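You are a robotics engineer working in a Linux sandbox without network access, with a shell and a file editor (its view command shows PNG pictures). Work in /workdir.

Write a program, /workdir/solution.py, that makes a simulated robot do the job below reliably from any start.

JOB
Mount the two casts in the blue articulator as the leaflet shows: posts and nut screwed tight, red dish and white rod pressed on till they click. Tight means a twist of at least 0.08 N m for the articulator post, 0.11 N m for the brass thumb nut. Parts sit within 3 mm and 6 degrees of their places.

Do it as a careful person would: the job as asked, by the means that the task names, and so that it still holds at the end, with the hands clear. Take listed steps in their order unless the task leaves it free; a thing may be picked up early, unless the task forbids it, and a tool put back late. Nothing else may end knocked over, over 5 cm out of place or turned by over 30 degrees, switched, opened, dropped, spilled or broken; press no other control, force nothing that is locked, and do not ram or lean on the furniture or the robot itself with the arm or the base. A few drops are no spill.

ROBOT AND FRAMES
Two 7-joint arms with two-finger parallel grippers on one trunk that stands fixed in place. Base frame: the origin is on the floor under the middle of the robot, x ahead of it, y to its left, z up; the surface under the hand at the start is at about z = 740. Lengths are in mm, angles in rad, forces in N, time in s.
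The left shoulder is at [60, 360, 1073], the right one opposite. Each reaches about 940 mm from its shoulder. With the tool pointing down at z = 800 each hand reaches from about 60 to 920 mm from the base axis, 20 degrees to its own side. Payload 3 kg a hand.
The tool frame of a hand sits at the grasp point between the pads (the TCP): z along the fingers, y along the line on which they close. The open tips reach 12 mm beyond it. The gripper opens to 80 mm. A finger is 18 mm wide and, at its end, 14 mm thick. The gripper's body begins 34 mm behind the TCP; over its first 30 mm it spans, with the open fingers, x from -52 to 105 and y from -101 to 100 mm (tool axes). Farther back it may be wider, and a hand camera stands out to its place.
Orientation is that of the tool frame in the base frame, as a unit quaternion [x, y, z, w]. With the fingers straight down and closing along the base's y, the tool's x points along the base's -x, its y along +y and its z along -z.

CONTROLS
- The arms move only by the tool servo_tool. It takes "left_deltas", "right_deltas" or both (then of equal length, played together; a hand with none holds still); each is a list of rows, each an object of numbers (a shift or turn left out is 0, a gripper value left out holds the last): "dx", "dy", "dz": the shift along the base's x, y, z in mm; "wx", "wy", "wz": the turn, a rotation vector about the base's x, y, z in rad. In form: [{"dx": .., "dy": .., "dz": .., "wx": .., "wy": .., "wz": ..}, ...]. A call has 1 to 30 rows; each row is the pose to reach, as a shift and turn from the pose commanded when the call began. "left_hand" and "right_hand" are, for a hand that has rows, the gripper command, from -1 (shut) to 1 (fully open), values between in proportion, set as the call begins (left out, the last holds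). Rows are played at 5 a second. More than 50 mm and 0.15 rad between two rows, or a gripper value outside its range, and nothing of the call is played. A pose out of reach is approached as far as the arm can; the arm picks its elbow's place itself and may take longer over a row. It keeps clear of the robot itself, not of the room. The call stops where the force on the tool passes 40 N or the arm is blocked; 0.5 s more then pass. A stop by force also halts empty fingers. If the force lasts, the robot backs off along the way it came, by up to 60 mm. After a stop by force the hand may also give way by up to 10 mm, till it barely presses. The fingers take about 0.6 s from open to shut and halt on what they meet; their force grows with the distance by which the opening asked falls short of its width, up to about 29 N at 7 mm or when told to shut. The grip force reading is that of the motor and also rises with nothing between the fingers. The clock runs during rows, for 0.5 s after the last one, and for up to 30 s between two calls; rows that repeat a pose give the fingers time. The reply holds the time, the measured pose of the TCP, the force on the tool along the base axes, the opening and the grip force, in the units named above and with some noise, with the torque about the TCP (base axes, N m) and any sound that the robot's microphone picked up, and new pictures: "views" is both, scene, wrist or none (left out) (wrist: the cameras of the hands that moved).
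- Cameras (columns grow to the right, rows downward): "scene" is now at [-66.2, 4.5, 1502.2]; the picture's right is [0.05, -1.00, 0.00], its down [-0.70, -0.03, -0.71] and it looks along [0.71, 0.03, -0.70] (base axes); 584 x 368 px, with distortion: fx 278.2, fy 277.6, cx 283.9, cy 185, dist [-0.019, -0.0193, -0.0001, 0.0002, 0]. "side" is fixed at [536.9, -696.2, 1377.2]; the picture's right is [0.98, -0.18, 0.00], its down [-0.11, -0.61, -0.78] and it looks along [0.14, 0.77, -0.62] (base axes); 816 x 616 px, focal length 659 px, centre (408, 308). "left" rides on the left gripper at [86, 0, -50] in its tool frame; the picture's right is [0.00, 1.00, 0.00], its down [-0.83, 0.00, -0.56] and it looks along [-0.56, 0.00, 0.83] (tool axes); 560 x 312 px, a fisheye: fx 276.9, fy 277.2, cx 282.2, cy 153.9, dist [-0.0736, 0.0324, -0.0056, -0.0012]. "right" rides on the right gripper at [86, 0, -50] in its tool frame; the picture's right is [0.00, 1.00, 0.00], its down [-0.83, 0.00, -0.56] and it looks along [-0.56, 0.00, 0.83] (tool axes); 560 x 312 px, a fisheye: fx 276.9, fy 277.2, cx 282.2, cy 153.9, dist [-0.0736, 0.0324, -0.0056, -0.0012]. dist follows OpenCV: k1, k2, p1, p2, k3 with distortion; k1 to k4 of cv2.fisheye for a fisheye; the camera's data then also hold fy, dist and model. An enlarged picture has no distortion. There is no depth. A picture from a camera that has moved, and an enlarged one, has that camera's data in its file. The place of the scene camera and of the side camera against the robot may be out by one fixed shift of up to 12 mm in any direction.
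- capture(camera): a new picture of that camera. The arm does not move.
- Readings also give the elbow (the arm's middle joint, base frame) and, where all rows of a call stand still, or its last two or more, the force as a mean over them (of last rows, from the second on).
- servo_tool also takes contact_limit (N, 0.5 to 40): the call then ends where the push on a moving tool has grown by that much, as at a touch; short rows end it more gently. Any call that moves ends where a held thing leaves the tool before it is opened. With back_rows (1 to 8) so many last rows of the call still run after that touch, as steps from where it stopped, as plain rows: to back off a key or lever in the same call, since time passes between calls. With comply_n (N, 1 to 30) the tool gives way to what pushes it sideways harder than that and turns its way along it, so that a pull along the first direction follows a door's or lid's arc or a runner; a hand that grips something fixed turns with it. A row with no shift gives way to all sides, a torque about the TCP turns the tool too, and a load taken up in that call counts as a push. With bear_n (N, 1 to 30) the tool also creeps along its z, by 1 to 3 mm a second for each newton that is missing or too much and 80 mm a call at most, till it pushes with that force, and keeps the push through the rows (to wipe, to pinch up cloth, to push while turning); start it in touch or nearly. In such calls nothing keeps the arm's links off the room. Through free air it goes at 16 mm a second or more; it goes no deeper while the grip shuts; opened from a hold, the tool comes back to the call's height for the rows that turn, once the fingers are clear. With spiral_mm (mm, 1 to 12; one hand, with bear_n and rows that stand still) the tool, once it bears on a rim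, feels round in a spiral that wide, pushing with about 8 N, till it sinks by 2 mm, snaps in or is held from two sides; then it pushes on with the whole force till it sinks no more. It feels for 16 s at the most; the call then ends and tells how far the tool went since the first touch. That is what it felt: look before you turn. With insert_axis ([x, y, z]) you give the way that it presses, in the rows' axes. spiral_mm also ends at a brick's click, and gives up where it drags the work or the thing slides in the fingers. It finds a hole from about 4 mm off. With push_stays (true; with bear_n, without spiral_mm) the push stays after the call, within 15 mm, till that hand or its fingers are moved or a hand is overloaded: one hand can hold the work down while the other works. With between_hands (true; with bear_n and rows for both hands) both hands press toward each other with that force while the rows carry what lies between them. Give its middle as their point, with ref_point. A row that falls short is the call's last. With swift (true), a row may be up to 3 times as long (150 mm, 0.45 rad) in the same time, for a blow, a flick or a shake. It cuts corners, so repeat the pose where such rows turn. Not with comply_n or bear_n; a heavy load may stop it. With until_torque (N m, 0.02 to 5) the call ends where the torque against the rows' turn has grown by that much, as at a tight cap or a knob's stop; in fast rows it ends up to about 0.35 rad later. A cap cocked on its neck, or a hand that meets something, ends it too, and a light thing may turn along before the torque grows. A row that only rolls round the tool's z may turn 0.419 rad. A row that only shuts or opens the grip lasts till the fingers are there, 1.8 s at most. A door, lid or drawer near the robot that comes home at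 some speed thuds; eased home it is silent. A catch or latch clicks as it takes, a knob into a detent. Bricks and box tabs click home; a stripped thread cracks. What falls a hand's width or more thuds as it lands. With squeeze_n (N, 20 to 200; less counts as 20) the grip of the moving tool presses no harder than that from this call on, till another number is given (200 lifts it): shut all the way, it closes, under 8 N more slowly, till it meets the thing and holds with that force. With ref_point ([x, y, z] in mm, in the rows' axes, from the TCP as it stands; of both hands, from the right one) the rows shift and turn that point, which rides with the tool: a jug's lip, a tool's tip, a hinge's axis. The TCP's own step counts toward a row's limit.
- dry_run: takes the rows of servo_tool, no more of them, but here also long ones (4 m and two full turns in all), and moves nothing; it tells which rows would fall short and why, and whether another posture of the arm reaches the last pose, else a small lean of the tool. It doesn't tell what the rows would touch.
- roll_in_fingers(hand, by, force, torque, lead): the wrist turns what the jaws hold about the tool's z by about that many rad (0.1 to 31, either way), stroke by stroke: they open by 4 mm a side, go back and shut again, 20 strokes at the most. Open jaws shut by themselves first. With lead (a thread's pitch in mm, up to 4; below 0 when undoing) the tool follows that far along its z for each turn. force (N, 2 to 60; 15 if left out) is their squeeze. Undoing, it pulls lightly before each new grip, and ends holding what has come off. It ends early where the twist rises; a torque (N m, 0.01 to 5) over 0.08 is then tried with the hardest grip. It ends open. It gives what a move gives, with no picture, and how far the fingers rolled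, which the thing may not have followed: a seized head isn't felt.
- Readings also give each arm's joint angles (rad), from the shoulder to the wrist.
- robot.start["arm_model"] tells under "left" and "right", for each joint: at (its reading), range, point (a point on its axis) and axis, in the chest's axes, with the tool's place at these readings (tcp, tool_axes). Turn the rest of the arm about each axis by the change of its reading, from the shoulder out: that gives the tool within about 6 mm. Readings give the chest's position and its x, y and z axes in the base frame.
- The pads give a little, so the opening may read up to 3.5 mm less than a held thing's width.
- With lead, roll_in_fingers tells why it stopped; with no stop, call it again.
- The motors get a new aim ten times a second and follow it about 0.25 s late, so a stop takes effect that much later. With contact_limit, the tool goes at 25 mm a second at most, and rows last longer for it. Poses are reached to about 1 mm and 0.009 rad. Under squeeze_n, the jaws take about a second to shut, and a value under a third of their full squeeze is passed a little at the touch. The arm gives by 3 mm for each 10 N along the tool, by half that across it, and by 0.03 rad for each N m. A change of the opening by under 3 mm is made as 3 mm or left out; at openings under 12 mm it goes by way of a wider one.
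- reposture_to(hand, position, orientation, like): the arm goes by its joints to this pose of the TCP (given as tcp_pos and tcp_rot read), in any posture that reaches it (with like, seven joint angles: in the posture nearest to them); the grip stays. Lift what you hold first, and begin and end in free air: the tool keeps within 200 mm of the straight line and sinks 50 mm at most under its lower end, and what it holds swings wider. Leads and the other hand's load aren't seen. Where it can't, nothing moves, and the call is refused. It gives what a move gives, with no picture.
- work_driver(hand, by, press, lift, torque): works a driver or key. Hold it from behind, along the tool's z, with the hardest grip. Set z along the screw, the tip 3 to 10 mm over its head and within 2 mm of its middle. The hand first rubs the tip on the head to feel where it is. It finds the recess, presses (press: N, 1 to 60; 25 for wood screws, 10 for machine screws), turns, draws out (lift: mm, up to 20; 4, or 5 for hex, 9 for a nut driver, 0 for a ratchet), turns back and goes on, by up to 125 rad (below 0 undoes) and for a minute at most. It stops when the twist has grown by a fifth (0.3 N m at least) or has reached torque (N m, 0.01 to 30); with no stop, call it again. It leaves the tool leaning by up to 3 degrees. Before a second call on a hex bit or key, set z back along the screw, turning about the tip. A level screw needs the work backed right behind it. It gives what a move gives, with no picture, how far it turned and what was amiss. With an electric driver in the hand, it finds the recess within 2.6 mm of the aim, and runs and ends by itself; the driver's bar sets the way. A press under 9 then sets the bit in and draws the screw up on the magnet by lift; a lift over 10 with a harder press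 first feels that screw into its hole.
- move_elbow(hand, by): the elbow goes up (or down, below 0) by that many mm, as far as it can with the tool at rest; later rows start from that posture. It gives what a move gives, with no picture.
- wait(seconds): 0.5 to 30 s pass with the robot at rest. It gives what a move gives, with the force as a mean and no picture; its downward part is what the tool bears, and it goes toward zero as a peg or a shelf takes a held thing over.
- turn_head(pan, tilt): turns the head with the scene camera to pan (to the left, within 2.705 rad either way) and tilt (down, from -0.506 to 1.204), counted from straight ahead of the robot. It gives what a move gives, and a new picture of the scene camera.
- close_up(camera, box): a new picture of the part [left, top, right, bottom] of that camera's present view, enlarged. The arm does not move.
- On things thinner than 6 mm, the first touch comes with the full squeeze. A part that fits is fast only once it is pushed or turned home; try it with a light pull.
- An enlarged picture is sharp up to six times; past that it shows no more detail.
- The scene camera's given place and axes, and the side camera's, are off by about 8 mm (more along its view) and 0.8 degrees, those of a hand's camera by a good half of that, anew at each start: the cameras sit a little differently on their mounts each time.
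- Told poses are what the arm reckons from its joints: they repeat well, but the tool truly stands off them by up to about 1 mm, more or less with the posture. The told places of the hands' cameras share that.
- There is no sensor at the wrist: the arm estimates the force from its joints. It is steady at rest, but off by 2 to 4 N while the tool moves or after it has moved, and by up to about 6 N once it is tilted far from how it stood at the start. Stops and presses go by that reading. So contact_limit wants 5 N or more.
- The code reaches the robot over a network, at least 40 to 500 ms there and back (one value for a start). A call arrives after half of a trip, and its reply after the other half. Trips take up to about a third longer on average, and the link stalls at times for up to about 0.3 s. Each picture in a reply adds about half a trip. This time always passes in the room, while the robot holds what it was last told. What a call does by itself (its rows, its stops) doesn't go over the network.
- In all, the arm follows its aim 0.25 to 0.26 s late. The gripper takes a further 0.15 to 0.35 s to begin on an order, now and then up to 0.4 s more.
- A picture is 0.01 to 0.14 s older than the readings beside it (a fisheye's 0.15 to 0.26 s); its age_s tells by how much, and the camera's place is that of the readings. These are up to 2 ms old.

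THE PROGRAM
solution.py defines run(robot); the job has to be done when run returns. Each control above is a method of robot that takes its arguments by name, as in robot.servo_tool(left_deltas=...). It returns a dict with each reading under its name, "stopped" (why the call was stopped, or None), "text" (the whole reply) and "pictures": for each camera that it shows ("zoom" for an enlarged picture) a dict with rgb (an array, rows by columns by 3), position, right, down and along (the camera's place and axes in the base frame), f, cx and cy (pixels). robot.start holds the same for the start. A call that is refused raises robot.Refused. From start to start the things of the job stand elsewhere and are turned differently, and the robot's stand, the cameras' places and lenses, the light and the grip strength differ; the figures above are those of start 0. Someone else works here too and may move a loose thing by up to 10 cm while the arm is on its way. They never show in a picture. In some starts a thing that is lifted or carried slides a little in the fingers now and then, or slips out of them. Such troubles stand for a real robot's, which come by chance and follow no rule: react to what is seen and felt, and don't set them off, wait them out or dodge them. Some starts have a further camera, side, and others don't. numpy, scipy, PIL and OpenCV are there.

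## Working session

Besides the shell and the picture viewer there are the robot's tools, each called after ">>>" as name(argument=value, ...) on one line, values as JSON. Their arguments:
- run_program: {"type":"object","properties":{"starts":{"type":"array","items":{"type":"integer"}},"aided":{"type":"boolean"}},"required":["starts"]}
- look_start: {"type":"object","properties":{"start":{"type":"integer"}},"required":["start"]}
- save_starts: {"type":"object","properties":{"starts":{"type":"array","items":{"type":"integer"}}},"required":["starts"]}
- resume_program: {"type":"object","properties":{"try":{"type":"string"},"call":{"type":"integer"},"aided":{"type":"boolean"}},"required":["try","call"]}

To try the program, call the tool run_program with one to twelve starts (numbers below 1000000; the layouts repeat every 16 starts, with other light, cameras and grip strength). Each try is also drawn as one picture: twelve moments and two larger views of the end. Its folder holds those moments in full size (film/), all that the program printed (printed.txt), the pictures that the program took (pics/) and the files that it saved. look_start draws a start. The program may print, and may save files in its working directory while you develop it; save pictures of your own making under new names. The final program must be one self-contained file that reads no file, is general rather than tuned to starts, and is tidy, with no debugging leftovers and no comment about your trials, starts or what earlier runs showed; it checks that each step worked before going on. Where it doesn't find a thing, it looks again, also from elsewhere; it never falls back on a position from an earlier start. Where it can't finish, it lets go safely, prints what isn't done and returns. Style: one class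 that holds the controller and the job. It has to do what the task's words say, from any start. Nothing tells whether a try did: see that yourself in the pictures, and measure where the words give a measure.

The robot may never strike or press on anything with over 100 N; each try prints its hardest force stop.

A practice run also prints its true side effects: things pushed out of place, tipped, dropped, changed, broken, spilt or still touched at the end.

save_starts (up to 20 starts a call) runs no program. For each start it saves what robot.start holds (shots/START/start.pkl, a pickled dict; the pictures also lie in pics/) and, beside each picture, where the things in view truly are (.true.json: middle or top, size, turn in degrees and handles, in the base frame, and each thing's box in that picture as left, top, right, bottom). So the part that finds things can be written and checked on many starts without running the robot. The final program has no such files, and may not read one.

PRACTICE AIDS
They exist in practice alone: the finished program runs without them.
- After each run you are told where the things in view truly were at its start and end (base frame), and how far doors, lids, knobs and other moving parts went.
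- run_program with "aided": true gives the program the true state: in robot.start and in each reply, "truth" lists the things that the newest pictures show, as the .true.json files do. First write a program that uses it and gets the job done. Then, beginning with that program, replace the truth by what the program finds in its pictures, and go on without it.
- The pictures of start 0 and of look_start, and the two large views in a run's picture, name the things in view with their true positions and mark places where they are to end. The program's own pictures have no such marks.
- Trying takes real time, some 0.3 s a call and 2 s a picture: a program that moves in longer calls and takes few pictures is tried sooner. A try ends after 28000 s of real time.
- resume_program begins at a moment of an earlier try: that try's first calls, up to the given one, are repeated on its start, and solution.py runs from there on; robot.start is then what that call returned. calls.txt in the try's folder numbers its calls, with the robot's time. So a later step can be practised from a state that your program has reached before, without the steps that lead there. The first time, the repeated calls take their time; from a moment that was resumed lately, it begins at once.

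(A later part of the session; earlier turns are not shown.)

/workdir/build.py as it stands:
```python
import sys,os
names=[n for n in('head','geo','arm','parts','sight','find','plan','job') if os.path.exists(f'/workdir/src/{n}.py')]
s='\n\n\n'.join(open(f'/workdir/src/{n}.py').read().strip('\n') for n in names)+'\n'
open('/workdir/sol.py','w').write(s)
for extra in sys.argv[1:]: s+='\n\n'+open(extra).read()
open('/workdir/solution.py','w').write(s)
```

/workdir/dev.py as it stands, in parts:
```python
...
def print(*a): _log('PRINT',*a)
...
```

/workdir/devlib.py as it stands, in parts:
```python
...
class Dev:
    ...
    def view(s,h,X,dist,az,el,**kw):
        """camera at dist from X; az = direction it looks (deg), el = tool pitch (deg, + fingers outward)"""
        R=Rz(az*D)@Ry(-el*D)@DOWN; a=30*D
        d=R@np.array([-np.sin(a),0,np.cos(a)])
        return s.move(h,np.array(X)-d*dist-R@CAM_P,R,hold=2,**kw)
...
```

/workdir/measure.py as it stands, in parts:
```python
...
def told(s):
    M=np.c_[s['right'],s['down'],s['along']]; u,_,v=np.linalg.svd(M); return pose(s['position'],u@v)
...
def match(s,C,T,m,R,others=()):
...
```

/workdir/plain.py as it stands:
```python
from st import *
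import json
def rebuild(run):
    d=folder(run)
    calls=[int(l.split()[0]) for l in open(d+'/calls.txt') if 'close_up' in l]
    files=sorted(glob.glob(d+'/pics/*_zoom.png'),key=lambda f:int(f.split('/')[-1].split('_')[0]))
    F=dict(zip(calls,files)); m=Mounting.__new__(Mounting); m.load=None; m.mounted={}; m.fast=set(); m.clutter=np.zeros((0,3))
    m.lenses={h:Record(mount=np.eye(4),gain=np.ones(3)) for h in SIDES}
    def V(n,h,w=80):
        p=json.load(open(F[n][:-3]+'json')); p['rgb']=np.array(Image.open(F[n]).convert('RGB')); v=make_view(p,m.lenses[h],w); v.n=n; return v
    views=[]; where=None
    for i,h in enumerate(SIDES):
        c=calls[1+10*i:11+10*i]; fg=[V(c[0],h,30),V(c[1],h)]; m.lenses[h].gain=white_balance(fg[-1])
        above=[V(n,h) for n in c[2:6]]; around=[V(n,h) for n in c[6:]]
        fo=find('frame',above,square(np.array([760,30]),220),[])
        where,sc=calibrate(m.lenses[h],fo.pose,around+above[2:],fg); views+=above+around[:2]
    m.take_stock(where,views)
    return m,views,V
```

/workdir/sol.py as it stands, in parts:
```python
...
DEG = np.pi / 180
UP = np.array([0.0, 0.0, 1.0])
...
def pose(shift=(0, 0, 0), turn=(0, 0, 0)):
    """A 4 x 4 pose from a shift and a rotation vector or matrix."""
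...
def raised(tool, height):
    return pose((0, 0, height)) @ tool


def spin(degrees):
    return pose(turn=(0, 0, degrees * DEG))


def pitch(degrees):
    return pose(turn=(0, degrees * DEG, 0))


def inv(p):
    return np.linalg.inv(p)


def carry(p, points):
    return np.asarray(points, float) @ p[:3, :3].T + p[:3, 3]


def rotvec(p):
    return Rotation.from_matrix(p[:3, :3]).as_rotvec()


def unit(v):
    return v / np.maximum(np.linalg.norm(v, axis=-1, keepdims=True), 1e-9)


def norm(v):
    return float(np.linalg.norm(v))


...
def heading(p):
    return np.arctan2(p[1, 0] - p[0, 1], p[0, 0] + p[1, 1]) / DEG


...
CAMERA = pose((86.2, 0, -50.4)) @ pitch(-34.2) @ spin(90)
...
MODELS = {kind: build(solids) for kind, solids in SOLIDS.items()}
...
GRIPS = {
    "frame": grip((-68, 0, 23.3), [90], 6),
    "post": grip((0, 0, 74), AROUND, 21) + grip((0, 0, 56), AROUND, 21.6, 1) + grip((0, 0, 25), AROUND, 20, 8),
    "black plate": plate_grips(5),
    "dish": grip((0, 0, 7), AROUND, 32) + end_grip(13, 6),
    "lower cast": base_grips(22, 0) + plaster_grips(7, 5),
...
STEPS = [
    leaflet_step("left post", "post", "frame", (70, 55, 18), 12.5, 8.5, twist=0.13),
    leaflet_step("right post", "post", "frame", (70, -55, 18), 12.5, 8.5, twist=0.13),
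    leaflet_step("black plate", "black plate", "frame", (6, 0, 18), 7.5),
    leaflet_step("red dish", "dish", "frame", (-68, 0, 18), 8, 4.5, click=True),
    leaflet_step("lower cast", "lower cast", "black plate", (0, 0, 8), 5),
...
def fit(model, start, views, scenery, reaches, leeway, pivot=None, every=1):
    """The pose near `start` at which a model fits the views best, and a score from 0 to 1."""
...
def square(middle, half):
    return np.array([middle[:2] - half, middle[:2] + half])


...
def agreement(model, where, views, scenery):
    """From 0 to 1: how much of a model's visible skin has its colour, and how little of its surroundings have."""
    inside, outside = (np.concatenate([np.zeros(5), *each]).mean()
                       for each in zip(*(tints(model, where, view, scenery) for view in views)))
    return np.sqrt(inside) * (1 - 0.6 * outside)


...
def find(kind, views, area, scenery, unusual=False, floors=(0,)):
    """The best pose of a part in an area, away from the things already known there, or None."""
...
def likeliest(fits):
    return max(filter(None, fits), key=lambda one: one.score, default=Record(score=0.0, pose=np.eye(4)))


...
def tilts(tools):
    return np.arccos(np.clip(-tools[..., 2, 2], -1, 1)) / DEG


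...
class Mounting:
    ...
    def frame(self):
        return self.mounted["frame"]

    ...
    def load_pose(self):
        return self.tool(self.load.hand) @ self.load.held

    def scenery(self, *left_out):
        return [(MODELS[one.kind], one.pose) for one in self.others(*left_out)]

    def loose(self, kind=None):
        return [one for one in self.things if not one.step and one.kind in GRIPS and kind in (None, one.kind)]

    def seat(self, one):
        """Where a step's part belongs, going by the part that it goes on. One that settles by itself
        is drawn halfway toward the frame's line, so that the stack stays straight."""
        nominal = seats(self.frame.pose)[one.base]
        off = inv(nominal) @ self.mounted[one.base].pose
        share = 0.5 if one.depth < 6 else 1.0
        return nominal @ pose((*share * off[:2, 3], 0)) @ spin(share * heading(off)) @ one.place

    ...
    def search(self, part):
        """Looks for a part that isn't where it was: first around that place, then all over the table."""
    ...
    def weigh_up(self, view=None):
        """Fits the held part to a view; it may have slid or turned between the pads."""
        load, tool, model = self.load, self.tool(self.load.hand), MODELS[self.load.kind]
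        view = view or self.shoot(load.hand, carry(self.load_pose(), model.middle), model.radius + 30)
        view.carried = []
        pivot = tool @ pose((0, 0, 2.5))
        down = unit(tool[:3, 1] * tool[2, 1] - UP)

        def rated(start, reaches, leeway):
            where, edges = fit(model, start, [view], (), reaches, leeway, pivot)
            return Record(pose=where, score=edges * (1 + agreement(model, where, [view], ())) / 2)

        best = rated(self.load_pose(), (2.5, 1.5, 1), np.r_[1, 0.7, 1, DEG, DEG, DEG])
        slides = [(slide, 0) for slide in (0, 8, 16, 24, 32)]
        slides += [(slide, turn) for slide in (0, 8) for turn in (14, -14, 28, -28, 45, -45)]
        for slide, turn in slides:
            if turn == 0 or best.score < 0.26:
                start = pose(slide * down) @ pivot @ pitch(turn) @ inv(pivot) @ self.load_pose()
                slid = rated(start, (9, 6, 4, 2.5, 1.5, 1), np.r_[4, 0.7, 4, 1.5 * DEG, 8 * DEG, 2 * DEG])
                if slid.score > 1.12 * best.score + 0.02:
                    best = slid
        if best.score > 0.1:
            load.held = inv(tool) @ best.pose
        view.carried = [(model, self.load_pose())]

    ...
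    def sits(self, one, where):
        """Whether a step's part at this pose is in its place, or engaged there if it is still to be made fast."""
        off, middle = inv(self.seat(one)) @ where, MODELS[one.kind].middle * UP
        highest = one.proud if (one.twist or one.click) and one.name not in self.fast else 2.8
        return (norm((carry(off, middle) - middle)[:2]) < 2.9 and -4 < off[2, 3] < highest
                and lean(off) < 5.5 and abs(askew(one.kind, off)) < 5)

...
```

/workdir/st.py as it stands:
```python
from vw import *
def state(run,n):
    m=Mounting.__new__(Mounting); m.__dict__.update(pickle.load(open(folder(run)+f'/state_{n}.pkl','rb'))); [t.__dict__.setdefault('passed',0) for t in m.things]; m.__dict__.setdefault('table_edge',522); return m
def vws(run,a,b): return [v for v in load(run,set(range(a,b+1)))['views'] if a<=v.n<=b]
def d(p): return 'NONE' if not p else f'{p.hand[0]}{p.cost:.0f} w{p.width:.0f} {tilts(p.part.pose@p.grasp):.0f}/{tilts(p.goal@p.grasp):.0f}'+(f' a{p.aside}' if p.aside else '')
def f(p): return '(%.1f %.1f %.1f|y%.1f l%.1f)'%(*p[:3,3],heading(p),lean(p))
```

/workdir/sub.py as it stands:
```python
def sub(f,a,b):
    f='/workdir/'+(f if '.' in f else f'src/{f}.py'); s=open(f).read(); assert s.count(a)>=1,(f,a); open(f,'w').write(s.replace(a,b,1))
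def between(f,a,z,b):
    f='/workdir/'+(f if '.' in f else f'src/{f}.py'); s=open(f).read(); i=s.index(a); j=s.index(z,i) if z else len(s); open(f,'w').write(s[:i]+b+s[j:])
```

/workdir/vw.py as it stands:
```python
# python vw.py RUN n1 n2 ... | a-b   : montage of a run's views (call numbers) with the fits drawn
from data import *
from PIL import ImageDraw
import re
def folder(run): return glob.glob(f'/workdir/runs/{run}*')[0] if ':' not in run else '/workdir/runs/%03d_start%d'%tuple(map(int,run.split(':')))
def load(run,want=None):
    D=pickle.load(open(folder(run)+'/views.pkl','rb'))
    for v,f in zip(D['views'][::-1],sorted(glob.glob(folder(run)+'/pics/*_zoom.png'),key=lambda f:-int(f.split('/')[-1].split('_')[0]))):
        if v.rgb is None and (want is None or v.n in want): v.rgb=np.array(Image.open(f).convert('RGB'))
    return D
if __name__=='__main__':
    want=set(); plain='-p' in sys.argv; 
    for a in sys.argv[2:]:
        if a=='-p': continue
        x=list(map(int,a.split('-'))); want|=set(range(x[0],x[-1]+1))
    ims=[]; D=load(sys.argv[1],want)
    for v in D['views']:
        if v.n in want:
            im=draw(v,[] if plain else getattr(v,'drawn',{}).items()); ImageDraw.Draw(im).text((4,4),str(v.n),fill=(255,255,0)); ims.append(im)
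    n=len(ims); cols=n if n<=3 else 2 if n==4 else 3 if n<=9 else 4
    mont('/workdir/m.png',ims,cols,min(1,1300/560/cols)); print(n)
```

```bash
cd /workdir && cat > t45.py <<'E'
from st import *
import re
def cases(run):
    out=[]; n=0; kind=None; w=None
    for l in open(folder(run)+'/log.txt'):
        k=re.search(r'#(\d+) (\w+) ?(.*)',l)
        if k and k[2]=='take': kind=re.match(r'(.*?) (left|right)',k[3])[1]; first=True
        if 'held [' in l:
            x=[float(v) for v in re.findall(r'-?\d+\.\d*',l.split('held')[1])]; out.append((kind,np.array(x),first)); first=False
    return out
if __name__=='__main__':
    from collections import Counter
    tot=Counter()
    for d in sorted(glob.glob('runs/02[0124]_*')):
        run=d[6:8]+':'+d.split('start')[1]
        if not glob.glob(d+'/log.txt'): continue
        C=cases(run); tot.update(c[0] for c in C)
        big=[(k,x.tolist()) for k,x,_ in C if norm(x[:3])>2.5 or norm(x[3:])>3]
        if big: print(run,*big)
    print(tot)
E
python t45.py; grep -n "def agreement" -B22 -A12 src/find.py
```

```text
20:18 ('post', [3.2, 1.4, 18.5, -0.8, -0.2, 0.2]) ('post', [1.7, 0.3, 13.5, -1.2, -6.6, 0.3])
21:26 ('bite record', [2.4, 0.4, 1.3, 0.1, -0.4, 0.5]) ('bow', [3.3, -0.3, 2.4, -0.2, 2.3, -0.1])
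21:46 ('bow', [-2.8, -0.3, 4.1, 0.4, -3.2, 0.6])
22:48 ('post', [3.6, -0.7, 19.0, 1.4, -0.3, -0.3])
22:51 ('bow', [2.1, -0.0, 3.3, -0.1, 1.5, 0.2])
24:57 ('bow', [-4.7, -1.1, 3.2, -0.1, -1.5, 0.1]) ('rod', [-2.4, -0.2, 3.1, 0.1, 1.1, 0.3])
24:62 ('upper cast', [0.7, 0.4, 5.6, 0.4, 1.4, -6.6]) ('bow', [-2.4, -0.4, 1.3, -0.2, -1.3, -0.1])
24:64 ('bow', [2.8, 0.2, 1.8, 0.1, 0.6, 0.1])
24:66 ('guide pin', [-0.0, 0.5, 14.1, 1.6, 1.4, -0.0])
24:69 ('rod', [4.7, 0.4, 1.1, 0.1, -6.9, 0.3]) ('rod', [-6.1, -0.0, 0.8, 0.2, 9.2, -0.6]) ('rod', [12.7, -2.0, 3.5, 0.9, 1.5, -4.1]) ('rod', [-9.3, 0.6, 12.1, -0.3, 42.0, 3.6]) ('rod', [4.6, 0.3, 1.3, 0.0, -7.5, -0.2])
Counter({'post': 70, 'rod': 47, 'upper cast': 32, 'black plate': 30, 'lower cast': 30, 'dish': 29, 'orange plate': 29, 'bow': 29, 'guide pin': 29, 'bite record': 28, 'nut': 28})
106-        return local[2] / view.f * (1 + (np.abs(pixel - view.centre).max() / view.centre[0]) ** 4)
107-    return sorted([view for view in views if in_picture(view, project(view, point)[0], 5)] or views, key=merit)[:most]
108-
109-
110-def tints(model, where, view, scenery):
111-    """How well the picture has a model's colours: at the samples of its skin that are in sight, and just outside it."""
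112-    eye = carry(inv(where), eye_pose(view)[:3, 3])
113-    others = [(m, inv(p) @ where) for m, p in blockers(view, scenery, carry(where, model.middle), model.radius)]
114-    skin = model.tinted[::len(model.tinted) // 400 + 1]
115-    skin = skin[~shadowed(model, skin + unit(eye - skin), eye)]
116-    for other, into in others:
117-        skin = skin[~shadowed(other, carry(into, skin), carry(into, eye))]
118-    index, outline, _ = visible_edges(model, eye, others, 2)
119-    index = index[outline & (model.colour[index] > STEEL)]
120-    rim = model.place[index] + 4 * model.outward[index]
121-    free = ~shadowed(model, rim, eye) & ~shadowed(model, rim + 300 * unit(rim - eye), eye)
122-    for points, colour in ((skin, paint_at(model, skin)), (rim[free], model.colour[index[free]])):
123-        pixels = project(view, carry(where, points))[0]
124-        shown = in_picture(view, pixels)
125-        yield likeness(sample(view, pixels[shown, None])[:, 0], colour[shown]) if shown.any() else np.zeros(0)
126-
127-
128:def agreement(model, where, views, scenery):
129-    """From 0 to 1: how much of a model's visible skin has its colour, and how little of its surroundings have."""
130-    inside, outside = (np.concatenate([np.zeros(5), *each]).mean()
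131-                       for each in zip(*(tints(model, where, view, scenery) for view in views)))
132-    return np.sqrt(inside) * (1 - 0.6 * outside)
133-
134-
135-def judged(kind, start, views, scenery, reaches, leeway, most=4, every=1):
136-    """A part fitted to the views, with its score by edges and colours together."""
137-    model = MODELS[kind]
138-    views = views_of(views, carry(start, model.middle), most)
139-    where, edges = fit(model, start, views, scenery, reaches, leeway, every=every)
140-    colours = 1.0 if kind in BOARDS else agreement(model, where, views, scenery)
```

```bash
cd /workdir && cp sol.py sol_old.py && python - <<'E'
from sub import *
sub('job','''        view.carried = []
        pivot = tool''','''        view.carried, scenery = [], self.scenery(*self.loose())
        pivot = tool''')
sub('job','''            where, edges = fit(model, start, [view], (), reaches, leeway, pivot)
            return Record(pose=where, score=edges * (1 + agreement(model, where, [view], ())) / 2)''','''            where, edges = fit(model, start, [view], scenery, reaches, leeway, pivot)
            return Record(pose=where, score=edges * (1 + agreement(model, where, [view], scenery)) / 2)''')
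E
python build.py; cat > t46.py <<'E'
from st import *
from t45 import cases
import time
def weigh_cases(run):
    D=load(run,set()); C=cases(run); W=[]
    for v in D['views']:
        if v.opening is None: continue
        T=v.told@inv(CAMERA)
        for k,p in v.drawn.items():
            if k in GRIPS and k!='frame':
                q=carry(inv(p),T[:3,3]); M=MODELS[k]
                if (q>M.low-12).all() and (q<M.high+12).all() and len(W)<len(C) and C[len(W)][0]==k: W.append((v.n,k,p)); break
    if len(W)!=len(C): print(run,'count',len(W),len(C)); return
    V={v.n:v for v in load(run,{w[0] for w in W})['views']}
    S=sorted(int(x.split('_')[-1][:-4]) for x in glob.glob(folder(run)+'/state_*'))
    for (n,k,p),(_,x,first) in zip(W,C):
        v=V[n]; T=v.told@inv(CAMERA); new=inv(T)@p; old=inv(pose(x[:3],x[3:]*DEG))@new
        m=state(run,max(s for s in S if s<=n)); nxt=[s for s in S if s>n]
        if nxt and len(m.mounted)==1: m.frame.pose=state(run,nxt[0]).frame.pose
        hand='left' if np.allclose(v.lens.mount,m.lenses['left'].mount) else 'right'
        m.tool=lambda h,T=T:T; m.load=Record(part=m.loose(k)[0],kind=k,held=old,width=v.opening,hand=hand)
        yield m,v,k,old,new,first
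def delta(k,a,b):
    mid=MODELS[k].middle*UP; pts=[(0,0,0),mid]
    return np.linalg.norm(carry(a,pts)-carry(b,pts),axis=1).max(), norm(rotvec(a@inv(b)))/DEG
if __name__=='__main__':
  for run in sys.argv[1:]:
    out=[]; t=time.time()
    for m,v,k,old,new,first in weigh_cases(run):
        m.weigh_up(v); a=delta(k,m.load.held,new)
        if a[0]>0.6 or a[1]>1: out.append('%s#%d was %.1f/%.1f now %.1f/%.1f'%(k,v.n,*delta(k,new,old),*delta(k,m.load.held,old)))
    print(run,'%.0fs'%(time.time()-t),*out,sep=' | ',flush=True)
E
(timeout 550 python t46.py 24:69 24:57 24:62 24:64 24:66 20:18 22:48 22:51 21:26 21:46 > r1.txt 2>&1 &) ; timeout 550 python t46.py 24:65 24:67 24:68 22:49 22:50 22:52 22:53 22:54 22:55 21:24 > r2.txt 2>&1; sleep 15; cat r1.txt r2.txt
```

```text
24:69 | 5s | rod#375 was 4.5/6.9 now 4.4/6.4 | rod#377 was 4.7/9.2 now 36.8/9.4 | rod#379 was 14.0/4.5 now 15.3/21.4 | rod#382 was 19.0/42.2 now 19.5/42.6 | rod#404 was 4.7/7.5 now 4.9/5.9 | rod#406 was 0.1/0.2 now 38.2/9.5
24:57 | 3s
24:62 | 3s
24:64 | 3s
24:66 | 3s
20:18 | 4s | post#105 was 16.3/6.7 now 13.9/0.2
22:48 | 4s
22:51 | 4s
21:26 | 3s
21:46 | 3s
24:65 | 3s
24:67 | 3s
24:68 | 3s
22:49 | 3s
22:50 | 3s
22:52 | 3s
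22:53 | 3s
22:54 | 3s
22:55 | 3s
21:24 | 4s
```

```bash
cd /workdir && cat > t47.py <<'E'
from t46 import *
def scores(m,v):
    load, tool, model = m.load, m.tool(m.load.hand), MODELS[m.load.kind]
    v.carried=[]; pivot = tool @ pose((0, 0, 2.5)); down = unit(tool[:3, 1] * tool[2, 1] - UP); scenery=m.scenery(*m.loose())
    def rated(start, reaches, leeway):
        where, edges = fit(model, start, [v], scenery, reaches, leeway, pivot)
        return Record(pose=where, score=edges * (1 + agreement(model, where, [v], scenery)) / 2)
    P=m.load_pose(); a=rated(P, (2.5, 1.5, 1), np.r_[1, 0.7, 1, DEG, DEG, DEG])
    slides = [(slide, 0) for slide in (0, 8, 16, 24, 32)]+[(slide, turn) for slide in (0, 8) for turn in (14, -14, 28, -28, 45, -45)]*(a.score<0.26)
    b=max((rated(pose(s * down) @ pivot @ pitch(t) @ inv(pivot) @ P, (9, 6, 4, 2.5, 1.5, 1), np.r_[4, 0.7, 4, 1.5 * DEG, 8 * DEG, 2 * DEG]) for s,t in slides),key=lambda r:r.score)
    return a.score,delta(load.kind,a.pose,P),b.score,delta(load.kind,b.pose,P)
L=defaultdict(list)
for run in sys.argv[1:]:
    for m,v,k,old,new,first in weigh_cases(run):
        a,da,b,db=scores(m,v); L[k].append(a)
        if a<0.2 or b>1.12*a+.02: print(run,k,v.n,'local %.2f %.1f/%.1f  slid %.2f %.1f/%.1f'%(a,*da,b,*db),'tilt %.0f'%tilts(m.tool(0)),flush=True)
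print({k:(round(min(x),2),round(float(np.median(x)),2)) for k,x in L.items()})
E
(timeout 550 python t47.py 24:69 24:57 24:62 24:64 24:66 20:18 22:48 22:51 21:26 21:46 21:25 21:32 21:35> r1.txt 2>&1 &) ; timeout 550 python t47.py 24:65 24:67 24:68 22:49 22:50 22:52 22:53 22:54 22:55 21:24 21:37 21:45 20:23 20:31 > r2.txt 2>&1; sleep 10; cat r1.txt r2.txt
```

```text
Traceback (most recent call last):
  File "/workdir/t47.py", line 15, in <module>
    a,da,b,db=scores(m,v); L[k].append(a)
              ~~~~~~^^^^^
  File "/workdir/t47.py", line 9, in scores
    slides = [(slide, 0) for slide in (0, 8, 16, 24, 32)]+[(slide, turn) for slide in (0, 8) for turn in (14, -14, 28, -28, 45, -45)]*(a.score<0.26)
                                                          ~~~~~~~~~~~~~~~~~~~~~~~~~~~~~~~~~~~~~~~~~~~~~~~~~~~~~~~~~~~~~~~~~~~~~~~~~~~^^~~~~~~~~~~~~~
TypeError: can't multiply sequence by non-int of type 'numpy.bool'
Traceback (most recent call last):
  File "/workdir/t47.py", line 15, in <module>
    a,da,b,db=scores(m,v); L[k].append(a)
              ~~~~~~^^^^^
  File "/workdir/t47.py", line 9, in scores
    slides = [(slide, 0) for slide in (0, 8, 16, 24, 32)]+[(slide, turn) for slide in (0, 8) for turn in (14, -14, 28, -28, 45, -45)]*(a.score<0.26)
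                                                          ~~~~~~~~~~~~~~~~~~~~~~~~~~~~~~~~~~~~~~~~~~~~~~~~~~~~~~~~~~~~~~~~~~~~~~~~~~~^^~~~~~~~~~~~~~
TypeError: can't multiply sequence by non-int of type 'numpy.bool'
```

```bash
cd /workdir && sed -i 's/\*(a.score<0.26)/*int(a.score<0.26)/' t47.py; (timeout 550 python t47.py 24:69 24:57 24:62 24:64 24:66 20:18 22:48 22:51 21:26 21:46 21:25 21:32 21:35> r1.txt 2>&1 &) ; timeout 550 python t47.py 24:65 24:67 24:68 22:49 22:50 22:52 22:53 22:54 22:55 21:24 21:37 21:45 20:23 20:31 > r2.txt 2>&1; sleep 10; cat r1.txt r2.txt | sed 's/np.float64//g'
```

```text
24:69 rod 375 local 0.12 0.8/0.5  slid 0.20 8.0/17.3 tilt 68
24:69 rod 377 local 0.16 0.5/0.2  slid 0.20 37.1/10.1 tilt 61
24:69 rod 379 local 0.14 0.2/0.1  slid 0.18 15.3/21.4 tilt 70
24:69 rod 382 local 0.14 2.9/1.8  slid 0.25 18.4/42.6 tilt 0
24:69 rod 404 local 0.16 0.7/0.7  slid 0.23 8.1/17.4 tilt 68
24:69 rod 406 local 0.19 0.1/0.3  slid 0.23 38.2/9.5 tilt 60
24:57 bow 305 local 0.37 3.1/0.7  slid 0.57 6.7/1.5 tilt 1
24:57 rod 363 local 0.23 0.7/0.5  slid 0.29 3.3/1.6 tilt 68
24:62 upper cast 247 local 0.11 0.4/0.2  slid 0.51 5.9/6.9 tilt 0
24:64 bow 298 local 0.23 1.9/1.9  slid 0.51 3.7/0.6 tilt 0
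24:66 guide pin 432 local 0.34 2.6/1.4  slid 0.66 14.9/2.2 tilt 0
20:18 post 80 local 0.26 3.1/1.0  slid 0.60 19.3/0.9 tilt 10
20:18 post 105 local 0.33 1.0/0.5  slid 0.60 14.0/0.3 tilt 10
22:48 post 80 local 0.21 2.3/1.2  slid 0.58 20.3/1.4 tilt 10
21:26 bow 307 local 0.14 1.4/0.8  slid 0.49 5.6/2.3 tilt 0
{'post': ((0.21), 0.68), 'black plate': ((0.37), 0.42), 'dish': ((0.38), 0.44), 'lower cast': ((0.32), 0.35), 'bite record': ((0.48), 0.53), 'upper cast': ((0.11), 0.48), 'orange plate': ((0.41), 0.46), 'bow': ((0.14), 0.52), 'nut': ((0.3), 0.46), 'rod': ((0.12), 0.3), 'guide pin': ((0.34), 0.53)}
20:23 rod 431 local 0.25 0.8/0.8  slid 0.33 7.6/17.3 tilt 68
{'post': ((0.59), 0.69), 'black plate': ((0.42), 0.44), 'dish': ((0.35), 0.45), 'lower cast': ((0.32), 0.35), 'bite record': ((0.46), 0.53), 'upper cast': ((0.2), 0.47), 'orange plate': ((0.4), 0.48), 'bow': ((0.46), 0.54), 'nut': ((0.28), 0.38), 'rod': ((0.25), 0.44), 'guide pin': ((0.46), 0.55)}
```

```bash
cd /workdir && python - <<'E'
from sub import *
sub('job','''        best = rated(self.load_pose(), (2.5, 1.5, 1)''','''        best = kept = rated(self.load_pose(), (2.5, 1.5, 1)''')
sub('job','''                if slid.score > 1.12 * best.score + 0.02:
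''','''                if slid.score > max(1.12 * best.score + 0.02, kept.score + 0.14):
''')
E
python build.py; (timeout 550 python t46.py 24:69 24:57 24:62 24:64 24:66 20:18 22:48 22:51 21:26 21:46 21:25 21:32 21:35 > r1.txt 2>&1 &) ; timeout 550 python t46.py 24:65 24:67 24:68 22:49 22:50 22:52 22:53 22:54 22:55 21:24 21:37 21:45 20:23 20:31 > r2.txt 2>&1; sleep 10; cat r1.txt r2.txt | grep was
cat > t48.py <<'E'
from st import *
from plain import rebuild
import copy
m0,views,V=rebuild('23:62')
m=state('24:62',47)
vs=[V(n,'right') for n in (67,69)]
fr=likeliest([find('frame',vs,square(np.array([680,27]),130),[])])
m.frame.pose=pose((*fr.pose[:2,3],740))@spin(heading(fr.pose)); m.frame_is_near=True; m.at_work={'right'}
v=V(83,'right',13.6); T=v.told@inv(CAMERA); seat=m.seat(STEPS[0])
part=min(m.loose('post'),key=lambda p:p.pose[0,3])
m.load=Record(part=part,kind='post',held=inv(T)@raised(seat,22.5),width=13.6,hand='right',origin=part.pose,tried=[])
part.pose=raised(seat,22.5)
m.tool=lambda h:T; m.weigh_up(v); print(f(m.load_pose()),m.sits(STEPS[0],m.load_pose())); del m.tool
pickle.dump(m.__dict__,open('runs/023_start62/state_83.pkl','wb'))
E
python t48.py; echo "023_start62 83" > resume.txt; echo 'STEPS[:]=STEPS[:1]' > one.py; cat dev.py one.py > dev1.py; python build.py dev1.py
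```

```text
24:69 | 4s | rod#375 was 4.5/6.9 now 0.8/0.5 | rod#377 was 4.7/9.2 now 0.5/0.2 | rod#379 was 14.0/4.5 now 0.2/0.1 | rod#382 was 19.0/42.2 now 2.9/1.8 | rod#404 was 4.7/7.5 now 0.7/0.7
24:57 | 3s | rod#363 was 3.6/1.1 now 0.7/0.5
20:18 | 3s | post#105 was 16.3/6.7 now 13.9/0.2
(706.1 83.5 761.9|y-1.4 l0.3) True
```

>>> resume_program(try="023_start62", call=83)

```text
start 62: the program ran to its end; ended at 330 s after 21 calls; force stops 0; side effects: none; picture: runs/025_start62/film.png
truly, at the start (base frame, mm): blue articulator frame middle [742.0, 27.0, 755.0], turned -91.0 degrees; black mounting plate middle [652.0, 173.0, 754.0], turned -90.0 degrees; yellow lower cast middle [652.0, 260.0, 769.0], turned -90.0 degrees; purple bite record middle [649.0, 353.0, 753.0], turned -90.0 degrees; green upper cast middle [719.0, 356.0, 769.0], turned 79.0 degrees; orange mounting plate middle [750.0, 257.0, 765.0], turned -90.0 degrees; blue articulator bow middle [700.0, -260.0, 765.0], turned -90.0 degrees; guide pin middle [728.0, -153.0, 819.0], turned -90.0 degrees; articulator post middle [700.0, -105.0, 800.0], turned -90.0 degrees; articulator post middle [762.0, -105.0, 800.0], turned -90.0 degrees; red guide dish middle [801.0, 338.0, 753.0], turned -72.0 degrees; brass thumb nut middle [613.0, -84.0, 755.0], turned -90.0 degrees; white rest rod middle [669.0, -147.0, 755.0], turned -4.0 degrees; address label middle [659.0, -430.0, 815.0], turned -90.0 degrees; grey cast board middle [700.0, 265.0, 744.0], turned -90.0 degrees; wooden parts board middle [700.0, -205.0, 765.0], turned -90.0 degrees
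truly, at the end (base frame, mm): blue articulator frame middle [634.0, 30.0, 755.0], turned -91.0 degrees; black mounting plate middle [652.0, 173.0, 754.0], turned -90.0 degrees; yellow lower cast middle [652.0, 260.0, 769.0], turned -90.0 degrees; purple bite record middle [649.0, 353.0, 753.0], turned -90.0 degrees; green upper cast middle [719.0, 356.0, 769.0], turned 79.0 degrees; orange mounting plate middle [750.0, 257.0, 765.0], turned -90.0 degrees; blue articulator bow middle [700.0, -260.0, 765.0], turned -90.0 degrees; guide pin middle [728.0, -153.0, 819.0], turned -90.0 degrees; articulator post middle [705.0, 83.0, 811.0], turned -63.0 degrees; articulator post middle [762.0, -105.0, 800.0], turned -90.0 degrees; red guide dish middle [801.0, 338.0, 753.0], turned -72.0 degrees; brass thumb nut middle [613.0, -84.0, 755.0], turned -90.0 degrees; white rest rod middle [669.0, -147.0, 755.0], turned -4.0 degrees; address label middle [659.0, -430.0, 815.0], turned -90.0 degrees; folded teal t-shirt middle [694.0, 532.0, 792.0], turned -90.0 degrees; folded teal t-shirt middle [695.0, 533.0, 771.0], turned -89.0 degrees
   330 PRINT The casts are mounted.
```

```bash
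cd /workdir && python build.py && cp -r src src_v5 && grep -c "_log\|pickle\|open(" solution.py; python -c "import solution"; md5sum solution.py
```

```text
0
99bde916486c06e0e05fcd088591c0e8  solution.py
```

>>> run_program(starts=[70,71,72,73,74,75,76,77])

```text
start 70: the program ran to its end; ended at 1205 s after 374 calls; force stops 0; side effects: none; picture: runs/026_start70/film.png
truly, at the start (base frame, mm): blue articulator frame middle [750.0, 80.0, 755.0], turned -90.0 degrees; black mounting plate middle [652.0, 223.0, 754.0], turned -90.0 degrees; yellow lower cast middle [652.0, 310.0, 769.0], turned -90.0 degrees; purple bite record middle [649.0, 403.0, 753.0], turned -90.0 degrees; green upper cast middle [752.0, 403.0, 769.0], turned -90.0 degrees; orange mounting plate middle [750.0, 307.0, 765.0], turned -90.0 degrees; blue articulator bow middle [692.0, -198.0, 765.0], turned -94.0 degrees; guide pin middle [726.0, -93.0, 819.0], turned -94.0 degrees; articulator post middle [701.0, -43.0, 800.0], turned -94.0 degrees; articulator post middle [763.0, -47.0, 800.0], turned -94.0 degrees; red guide dish middle [815.0, 371.0, 746.0], turned -104.0 degrees; brass thumb nut middle [616.0, -60.0, 755.0], turned -117.0 degrees; white rest rod middle [684.0, -88.0, 755.0], turned -139.0 degrees; address label middle [659.0, -380.0, 815.0], turned -90.0 degrees; grey cast board middle [700.0, 315.0, 744.0], turned -90.0 degrees; wooden parts board middle [695.0, -143.0, 765.0], turned -94.0 degrees
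truly, at the end (base frame, mm): blue articulator frame middle [700.0, 83.0, 755.0], turned -91.0 degrees; black mounting plate middle [706.0, 83.0, 764.0], turned -91.0 degrees; yellow lower cast middle [703.0, 83.0, 787.0], turned -91.0 degrees; purple bite record middle [695.0, 83.0, 810.0], turned -92.0 degrees; green upper cast middle [703.0, 83.0, 833.0], turned -93.0 degrees; orange mounting plate middle [706.0, 82.0, 867.0], turned -93.0 degrees; blue articulator bow middle [700.0, 82.0, 868.0], turned -91.0 degrees; guide pin middle [632.0, 83.0, 839.0], turned -67.0 degrees; articulator post middle [771.0, 136.0, 810.0], turned -94.0 degrees; articulator post middle [769.0, 26.0, 810.0], turned -94.0 degrees; red guide dish middle [632.0, 84.0, 764.0], turned -106.0 degrees; brass thumb nut middle [706.0, 82.0, 880.0], turned -137.0 degrees; white rest rod middle [754.0, 81.0, 895.0], turned 109.0 degrees; folded teal t-shirt middle [694.0, 582.0, 792.0], turned -90.0 degrees; address label middle [659.0, -380.0, 815.0], turned -90.0 degrees; folded teal t-shirt middle [695.0, 583.0, 771.0], turned -89.0 degrees
The casts are mounted.

start 71: the program ran to its end; ended at 1146 s after 384 calls; force stops 0; side effects: none; picture: runs/026_start71/film.png
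truly, at the start (base frame, mm): blue articulator frame middle [785.0, -31.0, 755.0], turned -91.0 degrees; black mounting plate middle [669.0, 122.0, 754.0], turned 20.0 degrees; yellow lower cast middle [702.0, 210.0, 769.0], turned -90.0 degrees; purple bite record middle [699.0, 303.0, 753.0], turned -90.0 degrees; green upper cast middle [802.0, 303.0, 769.0], turned -90.0 degrees; orange mounting plate middle [800.0, 207.0, 765.0], turned -90.0 degrees; blue articulator bow middle [750.0, -310.0, 765.0], turned -90.0 degrees; guide pin middle [778.0, -203.0, 819.0], turned -90.0 degrees; articulator post middle [750.0, -155.0, 800.0], turned -90.0 degrees; articulator post middle [812.0, -155.0, 800.0], turned -90.0 degrees; red guide dish middle [800.0, 123.0, 754.0], turned -90.0 degrees; brass thumb nut middle [666.0, -150.0, 755.0], turned 127.0 degrees; white rest rod middle [733.0, -209.0, 755.0], turned -78.0 degrees; address label middle [709.0, -480.0, 815.0], turned -90.0 degrees; grey cast board middle [750.0, 215.0, 744.0], turned -90.0 degrees; wooden parts board middle [750.0, -255.0, 765.0], turned -90.0 degrees
truly, at the end (base frame, mm): blue articulator frame middle [676.0, -31.0, 755.0], turned -91.0 degrees; black mounting plate middle [682.0, -32.0, 764.0], turned 89.0 degrees; yellow lower cast middle [679.0, -31.0, 787.0], turned -92.0 degrees; purple bite record middle [671.0, -31.0, 810.0], turned -92.0 degrees; green upper cast middle [679.0, -32.0, 833.0], turned -93.0 degrees; orange mounting plate middle [682.0, -33.0, 867.0], turned -93.0 degrees; blue articulator bow middle [677.0, -33.0, 868.0], turned -91.0 degrees; guide pin middle [608.0, -32.0, 839.0], turned -97.0 degrees; articulator post middle [747.0, 22.0, 810.0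], turned -61.0 degrees; articulator post middle [744.0, -88.0, 811.0], turned -88.0 degrees; red guide dish middle [608.0, -30.0, 764.0], turned -62.0 degrees; brass thumb nut middle [682.0, -33.0, 880.0], turned 38.0 degrees; white rest rod middle [730.0, -33.0, 895.0], turned -130.0 degrees; address label middle [709.0, -480.0, 815.0], turned -90.0 degrees; folded teal t-shirt middle [744.0, 482.0, 792.0], turned -90.0 degrees; label feeder middle [741.0, -480.0, 777.0], turned -90.0 degrees
The casts are mounted.

start 72: the program ran to its end; ended at 1400 s after 439 calls; force stops 0; side effects: none; picture: runs/026_start72/film.png
truly, at the start (base frame, mm): blue articulator frame middle [733.0, 70.0, 755.0], turned -88.0 degrees; black mounting plate middle [652.0, 223.0, 754.0], turned -90.0 degrees; yellow lower cast middle [652.0, 310.0, 769.0], turned -90.0 degrees; purple bite record middle [649.0, 403.0, 753.0], turned -90.0 degrees; green upper cast middle [815.0, 407.0, 764.0], turned -90.0 degrees; orange mounting plate middle [750.0, 307.0, 765.0], turned -90.0 degrees; blue articulator bow middle [701.0, -210.0, 765.0], turned -90.0 degrees; guide pin middle [728.0, -103.0, 819.0], turned -90.0 degrees; articulator post middle [700.0, -55.0, 800.0], turned -90.0 degrees; articulator post middle [762.0, -55.0, 800.0], turned -90.0 degrees; red guide dish middle [750.0, 223.0, 754.0], turned -90.0 degrees; brass thumb nut middle [597.0, -38.0, 751.0], turned 82.0 degrees; white rest rod middle [681.0, -99.0, 755.0], turned -136.0 degrees; address label middle [659.0, -380.0, 815.0], turned -90.0 degrees; label feeder middle [691.0, -380.0, 777.0], turned -90.0 degrees; grey cast board middle [700.0, 315.0, 744.0], turned -90.0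 degrees
truly, at the end (base frame, mm): blue articulator frame middle [694.0, 70.0, 755.0], turned -88.0 degrees; black mounting plate middle [699.0, 69.0, 764.0], turned -88.0 degrees; yellow lower cast middle [696.0, 69.0, 787.0], turned -88.0 degrees; purple bite record middle [688.0, 69.0, 810.0], turned -89.0 degrees; green upper cast middle [697.0, 70.0, 833.0], turned -90.0 degrees; orange mounting plate middle [700.0, 70.0, 867.0], turned -90.0 degrees; blue articulator bow middle [695.0, 70.0, 868.0], turned -88.0 degrees; guide pin middle [626.0, 67.0, 839.0], turned -177.0 degrees; articulator post middle [761.0, 128.0, 811.0], turned -83.0 degrees; articulator post middle [766.0, 18.0, 811.0], turned -82.0 degrees; red guide dish middle [626.0, 67.0, 764.0], turned -88.0 degrees; brass thumb nut middle [700.0, 70.0, 880.0], turned 44.0 degrees; white rest rod middle [748.0, 72.0, 895.0], turned 110.0 degrees; folded teal t-shirt middle [694.0, 582.0, 792.0], turned -90.0 degrees; address label middle [659.0, -380.0, 815.0], turned -90.0 degrees; folded teal t-shirt middle [695.0, 583.0, 771.0], turned -89.0 degrees
guide pin: the guide pin slipped out of the fingers
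guide pin: a part had to be moved first
The casts are mounted.

start 73: the program ran to its end; ended at 1252 s after 380 calls; force stops 0; side effects: none; picture: runs/026_start73/film.png
truly, at the start (base frame, mm): blue articulator frame middle [750.0, 30.0, 755.0], turned -90.0 degrees; black mounting plate middle [609.0, 171.0, 754.0], turned -16.0 degrees; yellow lower cast middle [652.0, 260.0, 769.0], turned -90.0 degrees; purple bite record middle [649.0, 353.0, 753.0], turned -90.0 degrees; green upper cast middle [761.0, 339.0, 769.0], turned -22.0 degrees; orange mounting plate middle [750.0, 257.0, 765.0], turned -90.0 degrees; blue articulator bow middle [700.0, -260.0, 765.0], turned -90.0 degrees; guide pin middle [728.0, -153.0, 819.0], turned -90.0 degrees; articulator post middle [700.0, -105.0, 800.0], turned -90.0 degrees; articulator post middle [762.0, -105.0, 800.0], turned -90.0 degrees; red guide dish middle [750.0, 173.0, 754.0], turned -90.0 degrees; brass thumb nut middle [619.0, -81.0, 755.0], turned 58.0 degrees; white rest rod middle [642.0, -150.0, 755.0], turned -80.0 degrees; address label middle [659.0, -430.0, 815.0], turned -90.0 degrees; grey cast board middle [700.0, 265.0, 744.0], turned -90.0 degrees; wooden parts board middle [700.0, -205.0, 765.0], turned -90.0 degrees
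truly, at the end (base frame, mm): blue articulator frame middle [651.0, 32.0, 755.0], turned -89.0 degrees; black mounting plate middle [657.0, 33.0, 764.0], turned -89.0 degrees; yellow lower cast middle [654.0, 33.0, 787.0], turned -89.0 degrees; purple bite record middle [646.0, 32.0, 810.0], turned -90.0 degrees; green upper cast middle [654.0, 32.0, 833.0], turned -90.0 degrees; orange mounting plate middle [657.0, 32.0, 867.0], turned -91.0 degrees; blue articulator bow middle [652.0, 32.0, 868.0], turned -89.0 degrees; guide pin middle [584.0, 31.0, 839.0], turned -91.0 degrees; articulator post middle [720.0, 89.0, 811.0], turned -86.0 degrees; articulator post middle [722.0, -21.0, 811.0], turned -84.0 degrees; red guide dish middle [583.0, 30.0, 764.0], turned -89.0 degrees; brass thumb nut middle [657.0, 32.0, 880.0], turned -27.0 degrees; white rest rod middle [706.0, 33.0, 895.0], turned 59.0 degrees; address label middle [659.0, -430.0, 815.0], turned -90.0 degrees; folded teal t-shirt middle [694.0, 532.0, 792.0], turned -90.0 degrees; folded teal t-shirt middle [695.0, 533.0, 771.0], turned -89.0 degrees
The casts are mounted.

start 74: the program ran to its end; ended at 1239 s after 405 calls; force stops 0; side effects: none; picture: runs/026_start74/film.png
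truly, at the start (base frame, mm): blue articulator frame middle [750.0, 80.0, 755.0], turned -90.0 degrees; black mounting plate middle [652.0, 223.0, 754.0], turned -90.0 degrees; yellow lower cast middle [652.0, 310.0, 769.0], turned -90.0 degrees; purple bite record middle [649.0, 403.0, 753.0], turned -90.0 degrees; green upper cast middle [736.0, 399.0, 769.0], turned 67.0 degrees; orange mounting plate middle [750.0, 307.0, 765.0], turned -90.0 degrees; blue articulator bow middle [693.0, -212.0, 760.0], turned 177.0 degrees; guide pin middle [728.0, -104.0, 819.0], turned -90.0 degrees; articulator post middle [700.0, -55.0, 800.0], turned -90.0 degrees; articulator post middle [762.0, -55.0, 800.0], turned -90.0 degrees; red guide dish middle [750.0, 223.0, 754.0], turned -90.0 degrees; brass thumb nut middle [625.0, -30.0, 755.0], turned 140.0 degrees; white rest rod middle [632.0, -94.0, 755.0], turned -62.0 degrees; address label middle [659.0, -380.0, 815.0], turned -90.0 degrees; grey cast board middle [700.0, 315.0, 744.0], turned -90.0 degrees; label feeder middle [691.0, -380.0, 777.0], turned -90.0 degrees
truly, at the end (base frame, mm): blue articulator frame middle [651.0, 79.0, 755.0], turned -91.0 degrees; black mounting plate middle [657.0, 79.0, 764.0], turned -91.0 degrees; yellow lower cast middle [654.0, 79.0, 787.0], turned -91.0 degrees; purple bite record middle [645.0, 79.0, 810.0], turned -92.0 degrees; green upper cast middle [654.0, 79.0, 833.0], turned -93.0 degrees; orange mounting plate middle [655.0, 78.0, 867.0], turned -93.0 degrees; blue articulator bow middle [651.0, 78.0, 868.0], turned -91.0 degrees; guide pin middle [582.0, 79.0, 839.0], turned -94.0 degrees; articulator post middle [722.0, 133.0, 810.0], turned -91.0 degrees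; articulator post middle [721.0, 23.0, 811.0], turned -83.0 degrees; red guide dish middle [583.0, 80.0, 764.0], turned -91.0 degrees; brass thumb nut middle [655.0, 78.0, 880.0], turned 55.0 degrees; white rest rod middle [704.0, 77.0, 895.0], turned 78.0 degrees; folded teal t-shirt middle [694.0, 582.0, 792.0], turned -90.0 degrees; address label middle [659.0, -380.0, 815.0], turned -90.0 degrees; folded teal t-shirt middle [695.0, 583.0, 771.0], turned -89.0 degrees
black plate: the black plate isn't where it was
The casts are mounted.

start 75: the program ran to its end; ended at 1180 s after 371 calls; force stops 0; side effects: none; picture: runs/026_start75/film.png
truly, at the start (base frame, mm): blue articulator frame middle [750.0, 130.0, 755.0], turned -90.0 degrees; black mounting plate middle [675.0, 270.0, 754.0], turned -92.0 degrees; yellow lower cast middle [678.0, 357.0, 769.0], turned -92.0 degrees; purple bite record middle [663.0, 453.0, 753.0], turned 99.0 degrees; green upper cast middle [782.0, 446.0, 769.0], turned -92.0 degrees; orange mounting plate middle [776.0, 350.0, 765.0], turned -92.0 degrees; blue articulator bow middle [700.0, -160.0, 765.0], turned -90.0 degrees; guide pin middle [728.0, -53.0, 819.0], turned -90.0 degrees; articulator post middle [700.0, -5.0, 800.0], turned -90.0 degrees; articulator post middle [762.0, -5.0, 800.0], turned -90.0 degrees; red guide dish middle [773.0, 266.0, 754.0], turned -92.0 degrees; brass thumb nut middle [650.0, 4.0, 755.0], turned 103.0 degrees; white rest rod middle [645.0, -70.0, 770.0], turned -90.0 degrees; address label middle [659.0, -330.0, 815.0], turned -90.0 degrees; wooden parts board middle [700.0, -105.0, 765.0], turned -90.0 degrees; label feeder middle [691.0, -330.0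, 777.0], turned -90.0 degrees
truly, at the end (base frame, mm): blue articulator frame middle [691.0, 131.0, 755.0], turned -90.0 degrees; black mounting plate middle [698.0, 131.0, 764.0], turned -90.0 degrees; yellow lower cast middle [695.0, 132.0, 787.0], turned -91.0 degrees; purple bite record middle [687.0, 132.0, 810.0], turned -91.0 degrees; green upper cast middle [695.0, 132.0, 833.0], turned -93.0 degrees; orange mounting plate middle [698.0, 131.0, 867.0], turned -91.0 degrees; blue articulator bow middle [692.0, 131.0, 868.0], turned -89.0 degrees; guide pin middle [624.0, 131.0, 839.0], turned -90.0 degrees; articulator post middle [761.0, 185.0, 811.0], turned -28.0 degrees; articulator post middle [761.0, 75.0, 811.0], turned -88.0 degrees; red guide dish middle [623.0, 131.0, 764.0], turned -93.0 degrees; brass thumb nut middle [697.0, 131.0, 880.0], turned 132.0 degrees; white rest rod middle [746.0, 132.0, 895.0], turned -90.0 degrees; folded teal t-shirt middle [694.0, 632.0, 792.0], turned -90.0 degrees; folded teal t-shirt middle [695.0, 633.0, 771.0], turned -89.0 degrees; address label middle [659.0, -330.0, 815.0], turned -90.0 degrees
The casts are mounted.

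start 76: the program ran to its end; ended at 1289 s after 424 calls; force stops 0; side effects: none; picture: runs/026_start76/film.png
truly, at the start (base frame, mm): blue articulator frame middle [740.0, 22.0, 755.0], turned -86.0 degrees; black mounting plate middle [652.0, 173.0, 754.0], turned -90.0 degrees; yellow lower cast middle [652.0, 260.0, 769.0], turned -90.0 degrees; purple bite record middle [650.0, 367.0, 753.0], turned -7.0 degrees; green upper cast middle [752.0, 353.0, 769.0], turned -90.0 degrees; orange mounting plate middle [750.0, 257.0, 765.0], turned -90.0 degrees; blue articulator bow middle [701.0, -260.0, 765.0], turned -90.0 degrees; guide pin middle [728.0, -153.0, 819.0], turned -90.0 degrees; articulator post middle [700.0, -105.0, 800.0], turned -90.0 degrees; articulator post middle [762.0, -105.0, 800.0], turned -90.0 degrees; red guide dish middle [816.0, 370.0, 746.0], turned -15.0 degrees; brass thumb nut middle [598.0, -81.0, 752.0], turned -72.0 degrees; white rest rod middle [645.0, -170.0, 770.0], turned -90.0 degrees; wooden parts board middle [700.0, -205.0, 765.0], turned -90.0 degrees; address label middle [659.0, -430.0, 815.0], turned -90.0 degrees; label feeder middle [691.0, -430.0, 777.0], turned -90.0 degrees
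truly, at the end (base frame, mm): blue articulator frame middle [690.0, 20.0, 755.0], turned -86.0 degrees; black mounting plate middle [696.0, 21.0, 764.0], turned -86.0 degrees; yellow lower cast middle [694.0, 21.0, 787.0], turned -87.0 degrees; purple bite record middle [685.0, 20.0, 810.0], turned -87.0 degrees; green upper cast middle [693.0, 21.0, 833.0], turned -88.0 degrees; orange mounting plate middle [695.0, 21.0, 867.0], turned -88.0 degrees; blue articulator bow middle [690.0, 20.0, 868.0], turned -86.0 degrees; guide pin middle [622.0, 16.0, 839.0], turned -112.0 degrees; articulator post middle [756.0, 80.0, 811.0], turned -83.0 degrees; articulator post middle [764.0, -30.0, 811.0], turned 6.0 degrees; red guide dish middle [622.0, 16.0, 764.0], turned -12.0 degrees; brass thumb nut middle [695.0, 21.0, 880.0], turned -91.0 degrees; white rest rod middle [743.0, 24.0, 895.0], turned -86.0 degrees; address label middle [659.0, -430.0, 815.0], turned -90.0 degrees; folded teal t-shirt middle [694.0, 532.0, 792.0], turned -90.0 degrees; folded teal t-shirt middle [695.0, 533.0, 771.0], turned -89.0 degrees
The casts are mounted.

start 77: the program ran to its end; ended at 1317 s after 450 calls; force stops 0; side effects: none; picture: runs/026_start77/film.png
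truly, at the start (base frame, mm): blue articulator frame middle [710.0, 21.0, 755.0], turned -89.0 degrees; black mounting plate middle [652.0, 173.0, 754.0], turned -90.0 degrees; yellow lower cast middle [652.0, 260.0, 769.0], turned -90.0 degrees; purple bite record middle [608.0, 350.0, 753.0], turned 148.0 degrees; green upper cast middle [778.0, 342.0, 769.0], turned -96.0 degrees; orange mounting plate middle [750.0, 257.0, 765.0], turned -90.0 degrees; blue articulator bow middle [660.0, -266.0, 765.0], turned -176.0 degrees; guide pin middle [728.0, -154.0, 819.0], turned -90.0 degrees; articulator post middle [700.0, -105.0, 800.0], turned -90.0 degrees; articulator post middle [762.0, -105.0, 800.0], turned -90.0 degrees; red guide dish middle [750.0, 173.0, 754.0], turned -90.0 degrees; brass thumb nut middle [640.0, -105.0, 755.0], turned -90.0 degrees; white rest rod middle [633.0, -149.0, 755.0], turned 68.0 degrees; wooden parts board middle [700.0, -205.0, 765.0], turned -90.0 degrees; address label middle [659.0, -430.0, 815.0], turned -90.0 degrees; grey cast board middle [700.0, 265.0, 744.0], turned -90.0 degrees
truly, at the end (base frame, mm): blue articulator frame middle [683.0, 22.0, 755.0], turned -90.0 degrees; black mounting plate middle [689.0, 22.0, 764.0], turned -90.0 degrees; yellow lower cast middle [686.0, 22.0, 787.0], turned -91.0 degrees; purple bite record middle [678.0, 23.0, 810.0], turned -92.0 degrees; green upper cast middle [686.0, 22.0, 833.0], turned -92.0 degrees; orange mounting plate middle [688.0, 22.0, 867.0], turned -92.0 degrees; blue articulator bow middle [683.0, 22.0, 868.0], turned -90.0 degrees; guide pin middle [614.0, 22.0, 839.0], turned -91.0 degrees; articulator post middle [753.0, 77.0, 811.0], turned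 -86.0 degrees; articulator post middle [753.0, -33.0, 811.0], turned -117.0 degrees; red guide dish middle [615.0, 21.0, 764.0], turned -90.0 degrees; brass thumb nut middle [688.0, 22.0, 880.0], turned -121.0 degrees; white rest rod middle [736.0, 22.0, 896.0], turned 83.0 degrees; address label middle [659.0, -430.0, 815.0], turned -90.0 degrees; folded teal t-shirt middle [694.0, 532.0, 792.0], turned -90.0 degrees; folded teal t-shirt middle [695.0, 533.0, 771.0], turned -89.0 degrees
bite record: the bite record slipped out of the fingers
white rod: a part had to be moved first
The casts are mounted.
```

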